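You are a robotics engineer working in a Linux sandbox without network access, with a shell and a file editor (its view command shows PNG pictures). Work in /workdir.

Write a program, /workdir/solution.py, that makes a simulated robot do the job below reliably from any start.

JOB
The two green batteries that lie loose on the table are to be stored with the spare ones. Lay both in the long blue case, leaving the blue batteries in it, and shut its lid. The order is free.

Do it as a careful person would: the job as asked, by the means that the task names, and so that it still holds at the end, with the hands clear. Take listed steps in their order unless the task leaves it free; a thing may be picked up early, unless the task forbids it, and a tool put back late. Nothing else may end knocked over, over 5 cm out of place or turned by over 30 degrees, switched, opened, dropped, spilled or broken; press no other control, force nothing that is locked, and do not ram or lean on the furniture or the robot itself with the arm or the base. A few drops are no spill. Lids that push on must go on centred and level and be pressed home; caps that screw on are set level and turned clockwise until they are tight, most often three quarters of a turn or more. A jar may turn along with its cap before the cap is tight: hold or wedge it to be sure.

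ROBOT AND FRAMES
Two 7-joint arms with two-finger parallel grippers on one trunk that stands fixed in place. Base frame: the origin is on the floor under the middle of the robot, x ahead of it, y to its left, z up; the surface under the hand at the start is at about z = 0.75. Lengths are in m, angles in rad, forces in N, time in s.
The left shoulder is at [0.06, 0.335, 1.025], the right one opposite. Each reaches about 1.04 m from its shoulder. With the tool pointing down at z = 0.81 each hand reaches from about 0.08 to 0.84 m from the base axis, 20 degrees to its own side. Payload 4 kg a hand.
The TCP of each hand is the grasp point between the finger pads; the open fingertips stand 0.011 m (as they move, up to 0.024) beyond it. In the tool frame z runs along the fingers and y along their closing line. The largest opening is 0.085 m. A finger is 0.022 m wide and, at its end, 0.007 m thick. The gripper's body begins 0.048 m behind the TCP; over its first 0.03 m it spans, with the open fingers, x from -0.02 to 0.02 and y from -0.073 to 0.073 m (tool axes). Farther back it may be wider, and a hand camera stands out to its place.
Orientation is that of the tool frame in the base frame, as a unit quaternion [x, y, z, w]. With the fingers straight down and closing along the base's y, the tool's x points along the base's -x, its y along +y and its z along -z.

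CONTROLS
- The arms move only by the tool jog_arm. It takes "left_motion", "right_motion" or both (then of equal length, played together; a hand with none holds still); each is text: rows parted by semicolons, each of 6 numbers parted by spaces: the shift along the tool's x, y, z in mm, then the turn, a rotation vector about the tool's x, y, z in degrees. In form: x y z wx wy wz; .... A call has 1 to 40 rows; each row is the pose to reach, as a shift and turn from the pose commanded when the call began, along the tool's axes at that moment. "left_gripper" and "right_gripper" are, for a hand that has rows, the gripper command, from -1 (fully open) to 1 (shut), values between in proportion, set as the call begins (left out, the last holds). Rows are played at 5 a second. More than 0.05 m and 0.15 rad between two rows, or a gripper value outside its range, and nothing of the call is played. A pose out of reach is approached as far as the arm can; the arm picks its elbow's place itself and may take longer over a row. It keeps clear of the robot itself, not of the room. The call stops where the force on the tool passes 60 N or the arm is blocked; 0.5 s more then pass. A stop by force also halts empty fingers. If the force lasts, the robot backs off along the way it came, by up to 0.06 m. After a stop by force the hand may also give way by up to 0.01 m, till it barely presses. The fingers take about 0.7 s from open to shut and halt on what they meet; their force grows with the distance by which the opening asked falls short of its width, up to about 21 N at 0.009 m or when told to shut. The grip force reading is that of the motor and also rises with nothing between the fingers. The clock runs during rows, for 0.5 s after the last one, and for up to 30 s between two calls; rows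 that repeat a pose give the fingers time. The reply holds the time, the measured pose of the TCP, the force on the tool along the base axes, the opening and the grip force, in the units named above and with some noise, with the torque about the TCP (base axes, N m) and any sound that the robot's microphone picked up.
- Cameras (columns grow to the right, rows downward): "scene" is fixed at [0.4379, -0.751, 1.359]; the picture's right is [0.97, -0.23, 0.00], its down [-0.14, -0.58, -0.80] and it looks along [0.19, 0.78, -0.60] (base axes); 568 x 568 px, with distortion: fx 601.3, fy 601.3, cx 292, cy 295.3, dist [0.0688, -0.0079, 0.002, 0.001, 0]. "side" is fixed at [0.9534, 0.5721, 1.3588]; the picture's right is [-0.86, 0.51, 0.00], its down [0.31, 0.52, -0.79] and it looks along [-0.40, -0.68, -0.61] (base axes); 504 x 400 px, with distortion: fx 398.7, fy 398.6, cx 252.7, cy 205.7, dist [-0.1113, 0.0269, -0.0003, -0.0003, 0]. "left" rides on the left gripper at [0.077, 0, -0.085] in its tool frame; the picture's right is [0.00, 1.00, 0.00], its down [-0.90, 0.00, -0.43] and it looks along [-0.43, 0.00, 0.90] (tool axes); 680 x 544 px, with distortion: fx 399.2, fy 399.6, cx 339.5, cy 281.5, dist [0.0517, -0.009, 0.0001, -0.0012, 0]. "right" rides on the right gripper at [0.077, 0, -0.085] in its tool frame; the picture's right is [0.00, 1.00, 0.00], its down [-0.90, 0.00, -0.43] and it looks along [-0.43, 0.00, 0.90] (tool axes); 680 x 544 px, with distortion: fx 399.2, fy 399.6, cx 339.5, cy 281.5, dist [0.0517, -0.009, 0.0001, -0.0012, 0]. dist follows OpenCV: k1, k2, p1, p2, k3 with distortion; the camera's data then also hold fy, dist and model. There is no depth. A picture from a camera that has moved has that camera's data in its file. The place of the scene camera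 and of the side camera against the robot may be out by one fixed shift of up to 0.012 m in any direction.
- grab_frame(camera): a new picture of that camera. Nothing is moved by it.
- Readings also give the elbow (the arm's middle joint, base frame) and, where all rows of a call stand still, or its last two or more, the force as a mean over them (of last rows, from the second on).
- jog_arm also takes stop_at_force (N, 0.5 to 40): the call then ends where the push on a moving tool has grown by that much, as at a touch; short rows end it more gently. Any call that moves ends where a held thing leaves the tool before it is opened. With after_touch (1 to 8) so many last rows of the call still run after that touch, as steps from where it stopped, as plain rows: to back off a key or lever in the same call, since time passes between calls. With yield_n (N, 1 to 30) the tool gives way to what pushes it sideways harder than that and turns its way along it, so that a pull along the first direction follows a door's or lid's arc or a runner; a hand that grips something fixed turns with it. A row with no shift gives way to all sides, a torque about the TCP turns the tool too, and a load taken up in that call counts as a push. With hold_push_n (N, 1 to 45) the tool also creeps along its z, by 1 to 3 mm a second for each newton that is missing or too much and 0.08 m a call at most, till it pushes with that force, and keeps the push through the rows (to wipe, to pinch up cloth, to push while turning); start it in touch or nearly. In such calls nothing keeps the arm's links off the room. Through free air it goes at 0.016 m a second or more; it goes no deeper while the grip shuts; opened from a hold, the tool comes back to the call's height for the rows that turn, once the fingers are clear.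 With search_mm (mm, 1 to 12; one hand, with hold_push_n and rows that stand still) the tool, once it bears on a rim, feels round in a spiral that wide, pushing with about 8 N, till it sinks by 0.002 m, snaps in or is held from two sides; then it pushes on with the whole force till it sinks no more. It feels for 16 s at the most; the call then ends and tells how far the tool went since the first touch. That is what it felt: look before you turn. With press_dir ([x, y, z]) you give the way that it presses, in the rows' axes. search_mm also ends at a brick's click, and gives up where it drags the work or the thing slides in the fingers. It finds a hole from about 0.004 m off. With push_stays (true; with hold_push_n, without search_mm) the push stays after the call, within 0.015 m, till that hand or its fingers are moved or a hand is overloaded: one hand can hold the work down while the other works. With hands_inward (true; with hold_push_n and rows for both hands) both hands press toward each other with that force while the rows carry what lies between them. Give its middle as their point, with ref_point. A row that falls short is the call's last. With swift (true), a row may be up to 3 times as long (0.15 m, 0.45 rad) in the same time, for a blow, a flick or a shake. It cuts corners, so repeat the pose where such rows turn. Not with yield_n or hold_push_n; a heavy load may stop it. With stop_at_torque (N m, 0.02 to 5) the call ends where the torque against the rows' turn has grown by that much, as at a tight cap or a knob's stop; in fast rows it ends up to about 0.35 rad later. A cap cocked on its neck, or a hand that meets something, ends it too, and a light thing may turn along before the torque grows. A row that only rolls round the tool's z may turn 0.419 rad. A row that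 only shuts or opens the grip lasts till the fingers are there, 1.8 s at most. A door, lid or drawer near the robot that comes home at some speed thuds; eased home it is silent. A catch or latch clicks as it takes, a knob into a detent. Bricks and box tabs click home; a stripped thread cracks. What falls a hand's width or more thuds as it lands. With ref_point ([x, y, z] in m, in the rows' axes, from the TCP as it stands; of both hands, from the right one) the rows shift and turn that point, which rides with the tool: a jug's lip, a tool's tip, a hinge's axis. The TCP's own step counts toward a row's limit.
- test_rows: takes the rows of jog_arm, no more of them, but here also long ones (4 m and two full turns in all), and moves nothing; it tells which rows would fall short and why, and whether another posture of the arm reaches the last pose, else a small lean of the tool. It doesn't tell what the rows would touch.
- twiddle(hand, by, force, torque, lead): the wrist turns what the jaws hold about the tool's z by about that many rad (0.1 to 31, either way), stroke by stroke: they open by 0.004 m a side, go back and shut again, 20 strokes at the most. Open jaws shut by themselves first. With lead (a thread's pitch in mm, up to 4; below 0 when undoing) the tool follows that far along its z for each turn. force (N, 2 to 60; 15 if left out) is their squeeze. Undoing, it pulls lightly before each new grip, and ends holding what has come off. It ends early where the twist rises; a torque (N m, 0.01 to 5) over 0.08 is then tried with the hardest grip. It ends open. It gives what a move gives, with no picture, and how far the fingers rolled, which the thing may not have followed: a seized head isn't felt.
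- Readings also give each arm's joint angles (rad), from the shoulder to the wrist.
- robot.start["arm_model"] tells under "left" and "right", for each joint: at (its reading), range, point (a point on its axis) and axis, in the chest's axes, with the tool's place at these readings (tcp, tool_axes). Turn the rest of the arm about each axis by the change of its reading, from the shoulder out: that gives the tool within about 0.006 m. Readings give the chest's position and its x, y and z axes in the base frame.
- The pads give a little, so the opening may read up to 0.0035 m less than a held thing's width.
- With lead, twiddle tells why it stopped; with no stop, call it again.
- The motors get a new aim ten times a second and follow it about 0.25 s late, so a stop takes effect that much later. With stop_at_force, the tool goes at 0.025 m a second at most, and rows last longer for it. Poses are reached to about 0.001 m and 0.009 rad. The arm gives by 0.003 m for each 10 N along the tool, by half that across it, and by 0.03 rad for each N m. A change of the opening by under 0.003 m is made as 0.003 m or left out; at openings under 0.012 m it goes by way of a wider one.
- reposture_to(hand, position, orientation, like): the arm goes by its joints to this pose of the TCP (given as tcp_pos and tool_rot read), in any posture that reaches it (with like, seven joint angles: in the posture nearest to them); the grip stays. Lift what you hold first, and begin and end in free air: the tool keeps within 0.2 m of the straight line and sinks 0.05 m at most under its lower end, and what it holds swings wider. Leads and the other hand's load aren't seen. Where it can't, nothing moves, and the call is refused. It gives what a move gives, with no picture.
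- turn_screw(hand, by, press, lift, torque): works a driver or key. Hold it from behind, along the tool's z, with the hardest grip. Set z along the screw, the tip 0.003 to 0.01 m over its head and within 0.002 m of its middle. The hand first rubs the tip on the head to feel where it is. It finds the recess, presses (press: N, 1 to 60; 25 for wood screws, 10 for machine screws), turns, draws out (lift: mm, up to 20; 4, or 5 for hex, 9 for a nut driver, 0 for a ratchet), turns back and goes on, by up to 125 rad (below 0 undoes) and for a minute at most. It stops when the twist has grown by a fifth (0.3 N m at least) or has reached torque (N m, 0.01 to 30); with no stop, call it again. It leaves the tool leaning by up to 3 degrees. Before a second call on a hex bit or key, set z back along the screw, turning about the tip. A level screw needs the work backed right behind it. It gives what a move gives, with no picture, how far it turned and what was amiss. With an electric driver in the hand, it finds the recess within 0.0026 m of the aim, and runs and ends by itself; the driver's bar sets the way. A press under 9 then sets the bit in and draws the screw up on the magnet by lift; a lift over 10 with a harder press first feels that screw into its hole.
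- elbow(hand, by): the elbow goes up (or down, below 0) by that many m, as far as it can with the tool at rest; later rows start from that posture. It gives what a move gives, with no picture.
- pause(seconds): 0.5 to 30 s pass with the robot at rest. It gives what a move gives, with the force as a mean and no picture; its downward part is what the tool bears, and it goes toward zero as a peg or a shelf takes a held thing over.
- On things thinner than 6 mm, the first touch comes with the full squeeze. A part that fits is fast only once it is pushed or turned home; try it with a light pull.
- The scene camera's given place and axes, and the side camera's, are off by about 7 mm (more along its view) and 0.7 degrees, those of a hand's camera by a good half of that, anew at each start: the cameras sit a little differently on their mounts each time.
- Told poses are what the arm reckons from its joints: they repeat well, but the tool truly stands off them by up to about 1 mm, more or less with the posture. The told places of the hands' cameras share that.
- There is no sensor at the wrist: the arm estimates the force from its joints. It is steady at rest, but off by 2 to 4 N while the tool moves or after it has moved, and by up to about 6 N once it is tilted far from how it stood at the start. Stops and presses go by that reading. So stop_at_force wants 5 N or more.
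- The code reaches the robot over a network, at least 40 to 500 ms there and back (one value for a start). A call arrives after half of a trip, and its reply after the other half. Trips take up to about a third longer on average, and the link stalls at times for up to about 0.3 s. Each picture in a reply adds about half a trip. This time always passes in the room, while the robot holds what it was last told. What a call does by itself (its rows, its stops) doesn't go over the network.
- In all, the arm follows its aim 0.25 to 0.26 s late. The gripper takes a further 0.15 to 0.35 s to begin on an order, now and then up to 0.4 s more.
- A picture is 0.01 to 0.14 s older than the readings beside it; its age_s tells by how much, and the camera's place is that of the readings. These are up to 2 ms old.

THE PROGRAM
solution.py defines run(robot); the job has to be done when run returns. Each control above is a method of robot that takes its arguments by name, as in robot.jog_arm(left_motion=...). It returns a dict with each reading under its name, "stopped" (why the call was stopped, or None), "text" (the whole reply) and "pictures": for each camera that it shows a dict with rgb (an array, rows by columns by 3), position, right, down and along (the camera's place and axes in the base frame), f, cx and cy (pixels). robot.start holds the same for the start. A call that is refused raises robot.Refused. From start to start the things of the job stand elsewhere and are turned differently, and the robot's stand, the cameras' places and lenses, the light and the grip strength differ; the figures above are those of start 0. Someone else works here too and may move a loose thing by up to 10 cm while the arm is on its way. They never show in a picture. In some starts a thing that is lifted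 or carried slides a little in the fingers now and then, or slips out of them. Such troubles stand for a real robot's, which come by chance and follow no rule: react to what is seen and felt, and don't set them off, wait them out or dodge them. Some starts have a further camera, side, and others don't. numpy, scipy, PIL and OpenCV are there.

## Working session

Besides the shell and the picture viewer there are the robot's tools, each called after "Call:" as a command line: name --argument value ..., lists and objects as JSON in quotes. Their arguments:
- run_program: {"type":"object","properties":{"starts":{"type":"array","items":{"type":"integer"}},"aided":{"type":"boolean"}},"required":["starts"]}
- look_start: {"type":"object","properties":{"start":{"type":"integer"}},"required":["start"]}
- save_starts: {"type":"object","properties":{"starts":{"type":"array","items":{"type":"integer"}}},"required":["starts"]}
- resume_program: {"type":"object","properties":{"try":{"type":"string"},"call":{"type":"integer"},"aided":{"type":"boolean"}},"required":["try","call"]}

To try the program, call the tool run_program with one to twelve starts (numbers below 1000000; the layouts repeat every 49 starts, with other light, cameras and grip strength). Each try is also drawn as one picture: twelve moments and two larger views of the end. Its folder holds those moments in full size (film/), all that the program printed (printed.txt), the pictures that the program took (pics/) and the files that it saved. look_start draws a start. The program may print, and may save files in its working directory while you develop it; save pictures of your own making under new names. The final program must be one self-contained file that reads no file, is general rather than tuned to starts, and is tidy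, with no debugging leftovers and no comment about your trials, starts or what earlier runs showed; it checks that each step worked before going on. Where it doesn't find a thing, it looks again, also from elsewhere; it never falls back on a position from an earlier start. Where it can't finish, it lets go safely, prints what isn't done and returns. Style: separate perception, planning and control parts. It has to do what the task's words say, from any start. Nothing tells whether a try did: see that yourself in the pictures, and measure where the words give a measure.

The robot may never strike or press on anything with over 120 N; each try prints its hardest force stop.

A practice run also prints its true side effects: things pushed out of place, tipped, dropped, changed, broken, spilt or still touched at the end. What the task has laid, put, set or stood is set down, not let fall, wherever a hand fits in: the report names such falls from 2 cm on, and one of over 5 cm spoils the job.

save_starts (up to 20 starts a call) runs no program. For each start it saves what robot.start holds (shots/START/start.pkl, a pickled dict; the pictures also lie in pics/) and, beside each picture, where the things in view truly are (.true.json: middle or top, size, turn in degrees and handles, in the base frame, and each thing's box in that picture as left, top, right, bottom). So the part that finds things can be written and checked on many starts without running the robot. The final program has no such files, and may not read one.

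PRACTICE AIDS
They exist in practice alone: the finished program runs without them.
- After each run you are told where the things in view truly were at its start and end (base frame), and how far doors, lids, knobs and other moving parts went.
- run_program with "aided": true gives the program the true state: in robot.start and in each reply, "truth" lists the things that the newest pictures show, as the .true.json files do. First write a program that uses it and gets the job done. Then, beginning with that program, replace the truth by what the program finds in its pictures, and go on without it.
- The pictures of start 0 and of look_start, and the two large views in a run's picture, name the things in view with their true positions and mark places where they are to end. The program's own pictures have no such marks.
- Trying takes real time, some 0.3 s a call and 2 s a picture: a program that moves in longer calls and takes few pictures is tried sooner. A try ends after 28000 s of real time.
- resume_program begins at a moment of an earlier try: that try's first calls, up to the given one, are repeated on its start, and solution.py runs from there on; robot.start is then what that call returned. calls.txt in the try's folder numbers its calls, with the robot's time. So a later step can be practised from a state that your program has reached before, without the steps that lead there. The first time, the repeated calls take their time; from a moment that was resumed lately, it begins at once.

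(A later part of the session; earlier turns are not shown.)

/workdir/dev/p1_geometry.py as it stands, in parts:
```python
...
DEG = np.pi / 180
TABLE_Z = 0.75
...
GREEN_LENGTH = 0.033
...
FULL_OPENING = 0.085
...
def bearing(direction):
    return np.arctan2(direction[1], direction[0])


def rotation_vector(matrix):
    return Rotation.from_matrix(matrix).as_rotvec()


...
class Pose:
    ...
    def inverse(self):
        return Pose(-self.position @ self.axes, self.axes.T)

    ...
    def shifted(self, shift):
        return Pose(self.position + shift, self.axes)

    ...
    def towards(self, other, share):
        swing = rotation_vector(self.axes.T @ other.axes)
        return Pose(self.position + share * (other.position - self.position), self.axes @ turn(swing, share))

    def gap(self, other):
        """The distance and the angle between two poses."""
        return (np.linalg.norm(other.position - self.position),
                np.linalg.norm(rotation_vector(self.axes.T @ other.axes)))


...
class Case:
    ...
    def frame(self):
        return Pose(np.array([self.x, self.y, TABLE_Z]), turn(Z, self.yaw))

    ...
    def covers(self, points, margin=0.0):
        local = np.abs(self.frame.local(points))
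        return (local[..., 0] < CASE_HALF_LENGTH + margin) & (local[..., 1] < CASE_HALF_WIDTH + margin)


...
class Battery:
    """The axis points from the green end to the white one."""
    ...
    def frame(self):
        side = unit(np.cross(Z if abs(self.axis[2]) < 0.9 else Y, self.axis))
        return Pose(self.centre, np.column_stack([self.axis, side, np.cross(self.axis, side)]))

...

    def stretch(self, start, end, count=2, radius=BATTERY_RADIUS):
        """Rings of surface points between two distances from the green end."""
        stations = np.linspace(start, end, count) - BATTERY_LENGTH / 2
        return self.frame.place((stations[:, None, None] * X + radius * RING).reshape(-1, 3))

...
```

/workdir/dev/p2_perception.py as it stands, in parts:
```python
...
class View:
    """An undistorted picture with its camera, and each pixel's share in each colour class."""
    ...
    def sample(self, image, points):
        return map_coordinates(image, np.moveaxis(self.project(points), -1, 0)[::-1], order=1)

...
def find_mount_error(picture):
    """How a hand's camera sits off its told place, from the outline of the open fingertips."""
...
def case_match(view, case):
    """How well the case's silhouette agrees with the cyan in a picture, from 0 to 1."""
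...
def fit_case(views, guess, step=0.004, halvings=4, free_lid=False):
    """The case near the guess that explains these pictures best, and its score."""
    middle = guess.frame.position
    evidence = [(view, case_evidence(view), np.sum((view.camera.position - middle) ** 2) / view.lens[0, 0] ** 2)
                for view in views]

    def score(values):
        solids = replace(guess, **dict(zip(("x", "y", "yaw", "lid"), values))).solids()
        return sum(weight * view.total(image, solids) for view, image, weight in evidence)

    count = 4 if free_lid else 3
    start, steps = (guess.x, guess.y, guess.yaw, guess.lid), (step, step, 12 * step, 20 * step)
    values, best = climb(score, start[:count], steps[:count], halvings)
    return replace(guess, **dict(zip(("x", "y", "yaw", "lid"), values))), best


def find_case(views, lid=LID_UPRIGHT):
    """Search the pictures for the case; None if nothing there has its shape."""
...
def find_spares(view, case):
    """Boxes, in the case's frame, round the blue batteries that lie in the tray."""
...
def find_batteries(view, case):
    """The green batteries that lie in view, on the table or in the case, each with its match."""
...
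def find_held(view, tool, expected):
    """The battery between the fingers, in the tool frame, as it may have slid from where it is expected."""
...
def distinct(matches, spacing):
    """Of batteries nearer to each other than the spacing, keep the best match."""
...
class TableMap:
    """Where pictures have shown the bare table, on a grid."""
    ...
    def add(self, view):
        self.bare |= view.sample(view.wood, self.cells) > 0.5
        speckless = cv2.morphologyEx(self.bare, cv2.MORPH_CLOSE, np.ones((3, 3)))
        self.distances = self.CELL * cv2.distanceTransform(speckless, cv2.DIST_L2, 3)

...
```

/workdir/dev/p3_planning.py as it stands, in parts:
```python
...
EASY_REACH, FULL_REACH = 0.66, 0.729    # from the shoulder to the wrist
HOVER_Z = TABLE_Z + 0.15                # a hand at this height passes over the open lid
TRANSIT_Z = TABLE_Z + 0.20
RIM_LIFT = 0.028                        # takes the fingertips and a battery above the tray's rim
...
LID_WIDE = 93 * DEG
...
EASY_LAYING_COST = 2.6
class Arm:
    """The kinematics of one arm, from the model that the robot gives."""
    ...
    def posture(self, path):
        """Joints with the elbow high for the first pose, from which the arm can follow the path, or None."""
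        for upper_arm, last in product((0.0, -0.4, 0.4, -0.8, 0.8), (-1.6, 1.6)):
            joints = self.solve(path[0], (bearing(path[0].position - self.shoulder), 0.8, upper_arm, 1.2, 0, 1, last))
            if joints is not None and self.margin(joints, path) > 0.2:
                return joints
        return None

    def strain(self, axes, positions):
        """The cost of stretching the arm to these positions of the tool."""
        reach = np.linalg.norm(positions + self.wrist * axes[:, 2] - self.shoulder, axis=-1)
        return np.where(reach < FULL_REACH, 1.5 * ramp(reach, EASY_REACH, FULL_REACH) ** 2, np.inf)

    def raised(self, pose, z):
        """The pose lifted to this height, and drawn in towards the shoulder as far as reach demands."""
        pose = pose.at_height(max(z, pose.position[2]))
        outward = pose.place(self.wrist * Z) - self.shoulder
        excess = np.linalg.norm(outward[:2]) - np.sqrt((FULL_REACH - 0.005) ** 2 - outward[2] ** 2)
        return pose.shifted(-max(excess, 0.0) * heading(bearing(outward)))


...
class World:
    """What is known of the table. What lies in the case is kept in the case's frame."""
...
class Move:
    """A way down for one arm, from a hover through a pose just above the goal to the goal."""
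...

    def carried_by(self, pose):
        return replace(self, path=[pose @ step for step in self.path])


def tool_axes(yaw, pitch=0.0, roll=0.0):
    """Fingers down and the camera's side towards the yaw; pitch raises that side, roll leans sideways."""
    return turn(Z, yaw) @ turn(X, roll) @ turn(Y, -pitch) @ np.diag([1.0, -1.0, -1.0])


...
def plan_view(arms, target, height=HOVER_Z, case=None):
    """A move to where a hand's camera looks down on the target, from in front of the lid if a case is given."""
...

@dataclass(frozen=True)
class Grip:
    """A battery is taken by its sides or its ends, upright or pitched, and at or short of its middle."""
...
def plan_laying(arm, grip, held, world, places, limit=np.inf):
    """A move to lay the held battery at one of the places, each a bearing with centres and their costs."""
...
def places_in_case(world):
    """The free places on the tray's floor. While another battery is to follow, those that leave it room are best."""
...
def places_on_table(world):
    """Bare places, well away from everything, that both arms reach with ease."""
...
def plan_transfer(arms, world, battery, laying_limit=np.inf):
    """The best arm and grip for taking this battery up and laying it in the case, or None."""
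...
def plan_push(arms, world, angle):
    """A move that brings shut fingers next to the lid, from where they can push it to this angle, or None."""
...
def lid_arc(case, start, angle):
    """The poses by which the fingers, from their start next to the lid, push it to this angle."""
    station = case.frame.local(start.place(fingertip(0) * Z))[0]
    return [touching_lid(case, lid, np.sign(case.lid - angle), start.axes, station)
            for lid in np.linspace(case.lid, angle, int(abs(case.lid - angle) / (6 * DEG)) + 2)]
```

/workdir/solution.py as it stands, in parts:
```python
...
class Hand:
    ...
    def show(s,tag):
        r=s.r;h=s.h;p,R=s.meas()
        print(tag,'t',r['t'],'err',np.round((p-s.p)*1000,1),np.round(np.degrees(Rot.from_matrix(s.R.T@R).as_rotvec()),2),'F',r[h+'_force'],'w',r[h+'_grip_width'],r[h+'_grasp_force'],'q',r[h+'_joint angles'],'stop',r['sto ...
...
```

```bash
cd /workdir && cat > dev/p4_control.py <<'EOF'


# ======================================================================================
# Control
# ======================================================================================

class Fault(Exception):
    """A step did not work as planned."""


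class Hand:
    """One arm with its gripper and camera."""

    def __init__(self, robot, name):
        self.robot, self.name, self.arm = robot, name, Arm(robot.start, name)
        self.mount_error, self.mount_quality = find_mount_error(robot.start["pictures"][name])
        self.parked, self.clicked = False, False
        self._read(robot.start)
        self.commanded = self.pose

    def _read(self, reply):
        self.pose = Pose(np.array(reply[f"{self.name}_tcp_pos"]),
                         Rotation.from_quat(reply[f"{self.name}_tool_rot"]).as_matrix())
        self.joints = np.array(reply[f"{self.name}_joint angles"])
        self.width = reply[f"{self.name}_grip_width"]
        self.clicked = self.clicked or "click" in str(reply.get("heard"))

    def _settle(self, reply, goal):
        """Take in the reply to a move; whether the move ran to its end."""
        self._read(reply)
        self.parked = False
        complete = not reply["stopped"] and not any("out of reach" in key for key in reply)
        self.commanded = goal if complete else self.pose
        return complete

    def jog(self, path, opening=None, step=0.03, stop_at_force=None):
        """Play a path in rows no longer than the step; False if something stopped it."""
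        poses = [self.commanded]
        for pose in path:
            last = poses[-1]
            distance, angle = last.gap(pose)
            count = int(max(distance / step, angle / 0.1)) + 1
            poses += [last.towards(pose, (index + 1) / count) for index in range(count)]
        options = {} if stop_at_force is None else {"stop_at_force": stop_at_force}
        if opening is not None:
            options[f"{self.name}_gripper"] = float(np.clip(1 - 2 * opening / FULL_OPENING, -1, 1))
        for first in range(1, len(poses), 40):
            batch = poses[first:first + 40]
            rows = [self.commanded.inverse() @ pose for pose in batch]
            options[f"{self.name}_motion"] = "; ".join(
                " ".join(f"{value:.2f}" for value in (*row.position * 1000, *rotation_vector(row.axes) / DEG))
                for row in rows)
            if not self._settle(self.robot.jog_arm(**options), batch[-1]):
                return False
        return True

    def follow(self, path, opening=None, step=0.03):
        """Play a path through free air."""
        if not self.jog(path, opening, step):
            raise Fault(f"the {self.name} hand was stopped on its way")

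    def feel(self, path, force=8.0):
        """Play a path slowly, ending it at a touch; how far the hand is from the path's end then."""
        self.jog(path, step=0.003, stop_at_force=force)
        return self.pose.gap(path[-1])[0]

    def grip(self, opening):
        self.jog([self.commanded], opening)

    def holds(self, width):
        return width - 0.005 < self.width < width + 0.008

    def swing(self, pose, posture):
        """Go by the joints, into a posture near the given one."""
        try:
            reply = self.robot.reposture_to(hand=self.name, position=pose.position.tolist(), like=posture.tolist(),
                                            orientation=Rotation.from_matrix(pose.axes).as_quat().tolist())
        except self.robot.Refused as refusal:
            raise Fault(f"the {self.name} arm can't swing there: {refusal}") from refusal
        if not self._settle(reply, pose):
            raise Fault(f"the {self.name} hand was stopped in its swing")

    def rise(self, z):
        if self.commanded.position[2] < z - 0.002:
            self.follow([self.arm.raised(self.commanded, z)])

    def travel(self, move, opening=None):
        """Go over everything on the table to the start of a move."""
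        start = move.path[0]
        if np.abs(move.posture - self.joints).max() > 0.5:
            self.rise(TRANSIT_Z)
            self.swing(self.arm.raised(start, TRANSIT_Z), move.posture)
        self.rise(HOVER_Z)
        self.follow([start], opening)

    def park(self):
        """Wait beside the trunk with open fingers, out of the way of the other arm and the cameras."""
        if not self.parked:
            self.travel(plan_parking(self.arm), FULL_OPENING)
            self.parked = True

    def look(self):
        picture = self.robot.grab_frame(camera=self.name)["pictures"][self.name]
        if self.width > FULL_OPENING - 0.001 and self.mount_quality < 0.8:
            error, quality = find_mount_error(picture)
            if quality > self.mount_quality:
                self.mount_error, self.mount_quality = error, quality
        return View(picture, self.mount_error)
EOF
python - <<'EOF'
p='/workdir/dev/p3_planning.py';s=open(p).read()
s=s.replace('''@dataclass(frozen=True)
class Grip''','''def plan_parking(arm):
    pose = Pose(arm.shoulder + (0.26, np.copysign(0.13, arm.shoulder[1]), 0.03), tool_axes(0.0))
    return Move(arm, [pose], FULL_OPENING, arm.posture([pose]), 0.0)


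@dataclass(frozen=True)
class Grip''')
s=s.replace('''    def carried_by(self, pose):
        return replace(self, path=[pose @ step for step in self.path])
''','''    def carried_by(self, change, tolerance):
        """The move following a small change of its target's pose; None if the change calls for a new plan."""
        path = [change @ pose for pose in self.path]
        distance, angle = path[-1].gap(self.path[-1])
        in_reach = all(self.arm.reach(pose.axes, pose.position) < FULL_REACH + 0.003 for pose in path)
        return replace(self, path=path) if in_reach and distance + 0.03 * angle < tolerance else None
''')
s=s.replace('''    def strain(self, axes, positions):
        """The cost of stretching the arm to these positions of the tool."""
        reach = np.linalg.norm(positions + self.wrist * axes[:, 2] - self.shoulder, axis=-1)
''','''    def reach(self, axes, positions):
        return np.linalg.norm(positions + self.wrist * axes[:, 2] - self.shoulder, axis=-1)

    def strain(self, axes, positions):
        """The cost of stretching the arm to these positions of the tool."""
        reach = self.reach(axes, positions)
''')
open(p,'w').write(s)
EOF
cat > dev/p5_job.py <<'EOF'


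# ======================================================================================
# The job
# ======================================================================================

BATTERIES = 2
MOST_STEPS = 24
SEARCH_SPOTS = [(0.72, -0.2), (0.72, 0.2), (0.9, 0.0), (0.5, 0.0), (0.88, -0.35), (0.88, 0.35), (0.55, -0.4), (0.55, 0.4)]


class Job:
    def __init__(self, robot):
        self.robot = robot
        self.hands = {name: Hand(robot, name) for name in ("left", "right")}
        self.arms = [hand.arm for hand in self.hands.values()]
        self.world = World(TableMap())
        self.inspected = False
        self.shut = False

    def run(self):
        """Take the next step that the state of things calls for, until all is done."""
        self.survey([View(picture, self.hands[name].mount_error if name in self.hands else None)
                     for name, picture in self.robot.start["pictures"].items()])
        for _ in range(MOST_STEPS):
            try:
                if self.world.case is None:
                    self.search(lambda: self.world.case is not None)
                elif not self.inspected:
                    self.inspect_case()
                elif len(self.world.stored) < BATTERIES and not self.world.loose:
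                    self.search(lambda: self.world.loose)
                elif len(self.world.stored) < BATTERIES:
                    self.move_battery(self.world.loose[0])
                elif not self.shut:
                    self.shut_lid()
                else:
                    break
            except Fault as fault:
                print(f"Trying again: {fault}.")
        self.withdraw()

    def use(self, arm):
        """The hand of this arm, once the other one is out of its way."""
        for hand in self.hands.values():
            if hand.arm is not arm:
                hand.park()
        return self.hands[arm.name]

    # ---- keeping track of things

    def survey(self, views):
        """Find the case and the batteries roughly, in pictures from afar."""
        world = self.world
        for view in views:
            world.table.add(view)
        if world.case is None:
            world.case = find_case(views)
        sightings = [(battery, match / np.linalg.norm(battery.centre - view.camera.position))
                     for view in views for battery, match in find_batteries(view, world.case)
                     if match > 0.5 and (world.case is None or not world.case.covers(battery.centre))]
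        world.loose = [battery for battery, _ in distinct(sightings, 0.06)]

    def search(self, found):
        """Look over the table again, with the fixed cameras and then from one spot after another."""
        for hand in self.hands.values():
            hand.park()
        fixed = [name for name in self.robot.start["pictures"] if name not in self.hands]
        self.survey([View(self.robot.grab_frame(camera=name)["pictures"][name]) for name in fixed])
        for spot in SEARCH_SPOTS:
            if found():
                return
            self.survey([self.view_from(plan_view(self.arms, np.r_[spot, TABLE_Z], TABLE_Z + 0.3))])
        self.inspected = False

    def view_from(self, move):
        if move is None:
            raise Fault("no hand can look there")
        hand = self.use(move.arm)
        hand.travel(move, FULL_OPENING)
        return hand.look()

    def note_case(self, view, free_lid):
        """Measure the case anew in a close picture; the change of its pose."""
        before = self.world.case
        case, _ = fit_case([view], before, 0.002, 3, free_lid)
        if case_match(view, case) < 0.85:
            case = find_case([view], before.lid)
        if case is None:
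            return None
        self.world.case = case
        return case.frame @ before.frame.inverse()

    def note_batteries(self, view):
        """Take over what a close picture shows of loose batteries; those that it shows in the case."""
        world = self.world
        world.table.add(view)
        seen = [battery for battery, match in find_batteries(view, world.case) if match > 0.55]
        loose = [battery for battery in seen if not world.case.covers(battery.centre)]
        world.loose = loose + [old for old in world.loose
                               if view.sample(view.wood, old.stretch(0.005, GREEN_LENGTH, 4, 0.003)).mean() < 0.7
                               and all(np.linalg.norm(old.centre - new.centre) > 0.05 for new in loose)]
        return [battery for battery in seen if world.case.covers(battery.centre)]

    def inspect_case(self):
        """Look into the case from close by: where it stands, how far it is open and what lies in it."""
        world = self.world
        view = self.view_from(plan_view(self.arms, world.case.frame.position, case=world.case))
        before = world.case.frame
        if self.note_case(view, free_lid=True) is None:
            world.case = None
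            raise Fault("the case is not where it was")
        if before.gap(world.case.frame)[0] < 0.03:
            world.spares = find_spares(view, world.case) or world.spares
            world.stored = [battery.carried_by(world.case.frame.inverse()) for battery in self.note_batteries(view)]
            self.inspected = True
            print(f"The case holds {len(world.stored)} of the {BATTERIES} green batteries.")

    # ---- moving things

    def home_in(self, hand, move, correct, opening=None):
        """Go to just above the goal of a move, corrected by a look from each stop; None if it needs a new plan."""
        hand.travel(move, opening)
        move = correct(move)
        if move is None:
            return None
        hand.follow(move.path[:2], step=0.02)
        corrected = correct(move)
        if corrected is None:
            hand.follow(move.path[:1])
        return corrected

    def move_battery(self, battery):
        """Take a loose battery up and lay it in the case, or nearer to the arm that can."""
        world = self.world
        transfer = plan_transfer(self.arms, world, battery, EASY_LAYING_COST if world.case.lid < LID_WIDE - 6 * DEG else np.inf)
        if transfer is None and world.case.lid < LID_WIDE - 6 * DEG:
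            self.push_lid(LID_WIDE)
            return
        if transfer is None:
            world.loose.remove(battery)
            raise Fault("no hand can bring that battery into the case")
        hand = self.use(transfer.pick.arm)
        if self.take_up(hand, battery, transfer):
            self.lay_down(hand, transfer)

    def take_up(self, hand, battery, transfer):
        """Whether the battery was taken; it isn't if a closer look calls for a new plan."""
        world = self.world

        def correct(move):
            nonlocal battery
            self.note_batteries(hand.look())
            world.loose.sort(key=lambda other: np.linalg.norm(other.centre - battery.centre))
            if not world.loose:
                return None
            before, battery = battery, world.loose[0]
            return move.carried_by(battery.change_from(before), 0.005)

        move = self.home_in(hand, transfer.pick, correct, transfer.pick.opening)
        if move is None:
            return False
        if hand.feel(move.path[1:]) > 0.004:
            hand.follow(move.path[1::-1])
            raise Fault("the fingers met something above the table")
        hand.grip(0.0)
        if not hand.holds(transfer.grip.width):
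            hand.grip(move.opening)
            hand.follow(move.path[1::-1])
            raise Fault("the fingers did not close on the battery")
        world.loose.remove(battery)
        hand.follow(move.path[1::-1], step=0.015)
        return True

    def lay_down(self, hand, transfer):
        """Lay the held battery in the case, or else on a bare place of the table."""
        world, grip = self.world, transfer.grip
        held = grip.held()

        def look_at_load():
            nonlocal held
            if not hand.holds(grip.width):
                raise Fault("the battery has slipped out of the fingers")
            view = hand.look()
            held, _ = find_held(view, hand.pose, held)
            return view

        def correct(move):
            before = held
            view = look_at_load()
            slide = Pose(move.path[-1].axes @ (before.centre - held.centre) * (1, 1, 0))
            change = self.note_case(view, free_lid=False) if into_case else Pose(np.zeros(3))
            if change is None:
                raise Fault("the case is not where it was")
            return move.carried_by(slide @ change, 0.008)

        look_at_load()
        for _ in range(6):
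            move = plan_laying(hand.arm, grip, held, world, places_in_case(world)) if transfer.direct else None
            into_case = move is not None
            move = move or plan_laying(hand.arm, grip, held, world, places_on_table(world))
            move = move and self.home_in(hand, move, correct)
            if move is None:
                continue
            if hand.feel(move.path[1:]) > 0.007:
                hand.follow(move.path[1::-1])
                continue
            hand.grip(move.opening)
            hand.follow(move.path[1::-1], step=0.015)
            if into_case:
                self.inspected = False
            else:
                world.loose.insert(0, held.carried_by(move.path[-1]))
            return
        raise Fault("the battery could not be laid down")

    def push_lid(self, angle):
        """Push the lid to this angle with shut fingers; at 0, press it into its catch."""
        world = self.world
        move = plan_push(self.arms, world, angle)
        if move is None:
            raise Fault("no hand can reach the lid")
        hand = self.use(move.arm)

        def correct(move):
            change = self.note_case(hand.look(), free_lid=False)
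            return change and move.carried_by(change, 0.008)

        move = self.home_in(hand, move, correct, 0.0)
        self.inspected = False
        if move is None:
            return
        start = move.path[-1]
        hand.clicked = False
        hand.follow(move.path[1:], step=0.01)
        if angle > 0:
            hand.jog(lid_arc(world.case, start, angle), step=0.004, stop_at_force=10)
            hand.follow(move.path[::-1], step=0.015)
        else:
            arc = lid_arc(world.case, start, 0.0)
            hand.jog(arc[:-1], step=0.005, stop_at_force=10)
            hand.jog([arc[-1].shifted(-0.004 * Z)], step=0.0015, stop_at_force=12)
            self.shut = hand.clicked
            hand.follow([hand.commanded.shifted(RIM_LIFT * Z)])
        world.case = replace(world.case, lid=angle)

    def shut_lid(self):
        self.push_lid(0.0)
        self.inspected = self.inspected or self.shut

    def withdraw(self):
        for hand in self.hands.values():
            hand.park()
        print("Done." if self.shut else "Not done.")


def run(robot):
    Job(robot).run()
EOF
python - <<'EOF'
p='/workdir/dev/p1_geometry.py';s=open(p).read()
s=s.replace('''    def stretch(self, start''','''    def change_from(self, other):
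        """The least shift and turn on the table that bring the other battery here, either end first."""
        return Battery(self.centre, self.axis * np.copysign(1, self.axis @ other.axis)).frame @ other.frame.inverse()

    def stretch(self, start''')
open(p,'w').write(s)
EOF
cat > dev/tail.py <<'EOF'


# ---- development logging (not part of the final program)
import pickle as _pk, time as _time, traceback as _tb
_SH = []
_PLAIN = run


class _Proxy:
    def __init__(s, robot):
        s.r = robot; s.start = robot.start; s.Refused = robot.Refused; s.n = 0

    def __getattr__(s, name):
        def call(**kw):
            s.n += 1
            try:
                r = getattr(s.r, name)(**kw)
            except Exception as e:
                print(f'  #{s.n} {name} REFUSED {e}'); raise
            if name == 'grab_frame':
                _SH.append((kw['camera'], r['pictures'][kw['camera']], r.get('truth')))
                t = ' '.join(f"{x['name'][:6]}{x.get('centre', x.get('top'))}y{x.get('yaw', x.get('now'))}" for x in r.get('truth') or [] if x['name'] != 'new battery' and 'top' not in x)
                print(f'  #{s.n} shot {len(_SH) - 1} {kw["camera"]} {t}')
            else:
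                h = kw.get('hand') or ('left' if 'left_motion' in kw else 'right')
                extra = {k: v for k, v in r.items() if not (k.startswith(('left_', 'right_', 'chest')) or 'allow' in k or k in ('t', 'text', 'truth', 'pictures', 'stopped'))}
                print(f"  #{s.n} t{r['t']} {name[:4]} {h[0]} {r[h + '_tcp_pos']} F{r[h + '_force']} w{r[h + '_grip_width']} q{np.round(r[h + '_joint angles'], 1).tolist()} {r['stopped'] or ''} {extra or ''}")
            return r
        return call


def _wrap(name, show):
    f = globals()[name]
    def g(*a, **k):
        t0 = _time.process_time(); r = f(*a, **k); print(f' {name}: {show(r, *a)} ({_time.process_time() - t0:.1f}s)'); return r
    globals()[name] = g


def _mv(m):
    return m and f"{m.arm.name} cost {m.cost:.1f} goal {m.path[-1].position.round(4)} tilt {np.degrees(np.arccos(-m.path[-1].axes[2, 2])):.0f} reach {m.arm.reach(m.path[-1].axes, m.path[-1].position):.3f}"


def _bt(b):
    return f"{b.centre.round(4)} y{bearing(b.axis) / DEG:.0f}"


def _cs(c):
    return c and f"{c.x:.4f} {c.y:.4f} y{c.yaw / DEG:.1f} lid {c.lid / DEG:.1f}"


_wrap('plan_transfer', lambda r, *a: r and f"pitch {r.grip.pitch / DEG:.0f} ends {r.grip.by_ends} over {r.grip.overhang} direct {r.direct} {_mv(r.pick)}")
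_wrap('plan_push', lambda r, *a: _mv(r))
_wrap('find_batteries', lambda r, *a: [f"{_bt(b)} m{m:.2f}" for b, m in r])
_wrap('find_held', lambda r, v, tool, e: f"{(r[0].centre * 1000).round(1)} {r[0].axis.round(2)} m{r[1]:.2f} world {_bt(r[0].carried_by(tool))}")
_wrap('find_case', lambda r, *a: _cs(r))
_nc = Job.note_case
def _note_case(self, view, *a, **k):
    r = _nc(self, view, *a, **k); print(' note_case', r is not None, _cs(self.world.case), f'm{case_match(view, self.world.case):.2f}'); return r
Job.note_case = _note_case
_hi = Job.home_in
def _home_in(self, hand, move, *a, **k):
    print(' home_in', _mv(move)); return _hi(self, hand, move, *a, **k)
Job.home_in = _home_in


def run(robot):
    try:
        _PLAIN(_Proxy(robot))
    except Exception:
        print(_tb.format_exc())
    _pk.dump(_SH, open('shots.pkl', 'wb'))
    _pk.dump(robot.start, open('start.pkl', 'wb'))
    print('cpu', _time.process_time())
EOF
cat > build.sh <<'EOF'
#!/bin/bash
cd /workdir
cat dev/p1_geometry.py dev/p2_perception.py dev/p3_planning.py dev/p4_control.py dev/p5_job.py > dev/full.py
if [ "$1" = final ]; then cp dev/full.py solution.py; else cat dev/full.py dev/tail.py > solution.py; fi
python -c "import solution" && wc -l solution.py
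EOF
chmod +x build.sh; ./build.sh
```

```text
1362 solution.py
```

Call:
run_program --starts '[0,2]' --aided true

```text
start 0: the program ran to its end; ended at 73 s after 62 calls; force stops 0; side effects: remote cell on the floor; blue case was pushed out of place; remote cell is still touched; remote cell was dropped, not set down; picture: runs/006_start0/film.png
truly, at the start (base frame, m): remote battery middle [0.774, -0.313, 0.757], turned 136.0 degrees; blue case top [0.58, -0.136, 0.754], turned 173.0 degrees; remote battery middle [0.765, 0.234, 0.757], turned 109.0 degrees; blue case lid middle [0.575, -0.172, 0.809], turned to 79.9 degrees (shut 0.0, open 95.0); blue case middle [0.58, -0.136, 0.76], turned 173.0 degrees; new battery middle [0.636, -0.156, 0.761], turned -3.0 degrees; new battery middle [0.644, -0.14, 0.761], turned 172.0 degrees; new battery middle [0.648, -0.124, 0.761], turned 175.0 degrees
truly, at the end (base frame, m): remote battery middle [0.318, -0.461, 0.007], turned -10.0 degrees; blue case top [0.205, -0.343, 0.004], turned 92.0 degrees; remote battery middle [0.527, -0.083, 0.93], turned 83.0 degrees; blue case lid middle [0.129, -0.346, 0.025], turned to 165.0 degrees (shut 0.0, open 95.0)
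truly, parts that move: blue case lid turns from 0 (shut) to 95 (open) degrees: 79.9 at the start, 79.9 to 165 on the way, 165 at the end; test button slides from 0 (shut) to 3 (open) mm: -0 at the start, -0 to -0 on the way, -0 at the end; pink case lid turns from 0 (shut) to 95 (open) degrees: -0 at the start, -0 to -0 on the way, -0 at the end; forward button slides from 0 (shut) to 2 (open) mm: -0 at the start, -0 to -0 on the way, -0 at the end
d no way there; nothing moved
Trying again: the left arm can't swing there: it found no way there; nothing moved.
  #57 reposture_to REFUSED it found no way there; nothing moved
Trying again: the left arm can't swing there: it found no way there; nothing moved.
  #58 reposture_to REFUSED it found no way there; nothing moved
Trying again: the left arm can't swing there: it found no way there; nothing moved.
  #59 reposture_to REFUSED it found no way there; nothing moved
Trying again: the left arm can't swing there: it found no way there; nothing moved.
  #60 reposture_to REFUSED it found no way there; nothing moved
Trying again: the left arm can't swing there: it found no way there; nothing moved.
  #61 reposture_to REFUSED it found no way there; nothing moved
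Trying again: the left arm can't swing there: it found no way there; nothing moved.
  #62 reposture_to REFUSED it found no way there; nothing moved
Traceback (most recent call last):
  File "solution.py", line 999, in swing
    reply = self.robot.reposture_to(hand=self.name, position=pose.position.tolist(), like=posture.tolist(),
  File "solution.py", line 1306, in call
    r = getattr(s.r, name)(**kw)
Refused: it found no way there; nothing moved

The above exception was the direct cause of the following exception:

Traceback (most recent call last):
  File "solution.py", line 1357, in run
    _PLAIN(_Proxy(robot))
    ~~~~~~^^^^^^^^^^^^^^^
  File "solution.py", line 1289, in run
    Job(robot).run()
    ~~~~~~~~~~~~~~^^
  File "solution.py", line 1072, in run
    self.withdraw()
    ~~~~~~~~~~~~~^^
  File "solution.py", line 1284, in withdraw
    hand.park()
    ~~~~~~~~~^^
  File "solution.py", line 1022, in park
    self.travel(plan_parking(self.arm), FULL_OPENING)
    ~~~~~~~~~~~^^^^^^^^^^^^^^^^^^^^^^^^^^^^^^^^^^^^^^
  File "solution.py", line 1015, in travel
    self.swing(self.arm.raised(start, TRANSIT_Z), move.posture)
    ~~~~~~~~~~^^^^^^^^^^^^^^^^^^^^^^^^^^^^^^^^^^^^^^^^^^^^^^^^^
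  File "solution.py", line 1002, in swing
    raise Fault(f"the {self.name} arm can't swing there: {refusal}") from refusal
<run_path>.Fault: the left arm can't swing there: it found no way there; nothing moved

cpu 7.327781271

start 2: the program ran to its end; ended at 209 s after 100 calls; force stops 0; side effects: none; picture: runs/006_start2/film.png
truly, at the start (base frame, m): remote battery middle [0.821, -0.282, 0.757], turned -132.0 degrees; blue case top [0.744, -0.047, 0.754], turned 50.0 degrees; remote battery middle [0.965, 0.219, 0.757], turned -142.0 degrees; blue case lid middle [0.716, -0.024, 0.809], turned to 79.9 degrees (shut 0.0, open 95.0); new battery middle [0.697, -0.083, 0.761], turned -126.0 degrees; blue case middle [0.744, -0.047, 0.76], turned 50.0 degrees; new battery middle [0.706, -0.099, 0.761], turned 49.0 degrees; new battery middle [0.717, -0.111, 0.761], turned 52.0 degrees
truly, at the end (base frame, m): remote battery middle [0.73, -0.053, 0.761], turned -112.0 degrees; blue case top [0.744, -0.047, 0.754], turned 50.0 degrees; remote battery middle [0.769, -0.013, 0.761], turned -90.0 degrees; blue case lid middle [0.745, -0.048, 0.775], turned to -0.0 degrees (shut 0.0, open 95.0)
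truly, parts that move: blue case lid turns from 0 (shut) to 95 (open) degrees: 79.9 at the start, -0 to 90.7 on the way, -0 at the end; pink case lid turns from 0 (shut) to 95 (open) degrees: -0 at the start, -0 to -0 on the way, -0 at the end; clear case lid turns from 0 (shut) to 95 (open) degrees: -0 at the start, -0 to -0 on the way, -0 at the end
 q[0.0, 1.3, -0.2, 0.8, -0.6, 1.1, 1.2]  
  #85 t179.1 jog_ r [0.7348, -0.1204, 0.9001] F[3.6, 2.2, -0.8] w0.0221 q[-0.0, 1.1, -0.2, 0.7, -0.6, 1.3, 1.1]  
  #86 t180.1 jog_ r [0.7346, -0.1196, 0.9503] F[-0.4, 2.3, -1.5] w0.0221 q[-0.0, 1.1, -0.2, 0.7, -0.6, 1.4, 1.1]  
  #87 t183.7 repo r [0.7172, -0.0644, 0.9504] F[1.3, 2.3, -1.2] w0.0221 q[0.3, 0.7, -0.1, 1.2, -0.1, 0.8, 0.2]  
  #88 t185.3 jog_ r [0.7168, -0.0644, 0.9006] F[-1.9, 3.1, 2.3] w0.0852 q[0.3, 0.8, -0.1, 1.2, -0.1, 0.7, 0.2]  
  #89 shot 23 right remote[0.73, -0.053, 0.761]y-112.0 remote[0.769, -0.013, 0.761]y-90.0 blue c[0.711, -0.019, 0.808]y90.7 blue c[0.744, -0.047, 0.76]y50.0 pink c[1.138, 0.009, 0.777]y-0.0
 note_case True 0.7437 -0.0476 y409.8 lid 90.7 m0.99
 find_batteries: ['[ 0.7681 -0.0137  0.761 ] y-90 m1.00', '[ 0.7295 -0.0535  0.761 ] y-112 m1.00'] (0.1s)
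The case holds 2 of the 2 green batteries.
 plan_push: right cost 0.2 goal [ 0.6683 -0.0157  0.8512] tilt 12 reach 0.634 (0.0s)
 home_in right cost 0.2 goal [ 0.6683 -0.0157  0.8512] tilt 12 reach 0.634
  #90 t187.2 jog_ r [0.6638, -0.0169, 0.9006] F[-0.4, 0.9, -0.5] w0.0 q[0.5, 0.9, 0.1, 1.0, -0.0, 1.1, -0.1]  
  #91 shot 24 right remote[0.73, -0.053, 0.761]y-112.0 remote[0.769, -0.013, 0.761]y-90.0 blue c[0.711, -0.019, 0.808]y90.7 blue c[0.744, -0.047, 0.76]y50.0
 note_case True 0.7437 -0.0471 y409.8 lid 90.7 m0.99
  #92 t188.8 jog_ r [0.6685, -0.0152, 0.88] F[1.4, -0.6, -0.1] w0.0 q[0.5, 0.9, 0.1, 1.0, -0.0, 1.0, -0.1]  
  #93 shot 25 right remote[0.73, -0.053, 0.761]y-112.0 remote[0.769, -0.013, 0.761]y-90.0 blue c[0.711, -0.019, 0.808]y90.7 blue c[0.744, -0.047, 0.76]y50.0
 note_case True 0.7440 -0.0466 y409.8 lid 90.7 m0.99
  #94 t190.7 jog_ r [0.6688, -0.0145, 0.8514] F[1.1, -0.4, 0.5] w0.0 q[0.5, 0.9, 0.1, 1.1, -0.0, 1.0, -0.1]  
  #95 t198.0 jog_ r [0.7414, -0.0763, 0.8086] F[1.4, 1.5, 0.7] w0.0 q[0.4, 1.1, 0.0, 0.9, -0.0, 1.0, 0.0]  
  #96 t200.0 jog_ r [0.7421, -0.0766, 0.8021] F[-1.9, 2.2, 4.1] w0.0 q[0.4, 1.1, 0.0, 0.9, -0.1, 1.0, 0.0]  {'heard': 'click'}
  #97 t200.9 jog_ r [0.7417, -0.0771, 0.8269] F[-0.4, 2.2, -1.3] w0.0 q[0.4, 1.1, 0.0, 0.8, -0.0, 1.0, 0.0]  
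  #98 t202.6 jog_ r [0.7416, -0.077, 0.9497] F[-1.9, 0.1, -1.3] w0.0 q[0.4, 1.0, 0.1, 0.6, -0.0, 1.3, 0.0]  
  #99 t206.6 repo r [0.3193, -0.4601, 1.0547] F[1.2, 0.6, -0.7] w0.0 q[-0.4, -0.0, 0.1, 1.9, 0.0, 1.3, 0.5]  
  #100 t208.5 jog_ r [0.3195, -0.4601, 1.0547] F[1.3, 0.6, -0.6] w0.0852 q[-0.4, -0.0, 0.1, 1.9, 0.0, 1.3, 0.5]  
Done.
cpu 24.060975763
```

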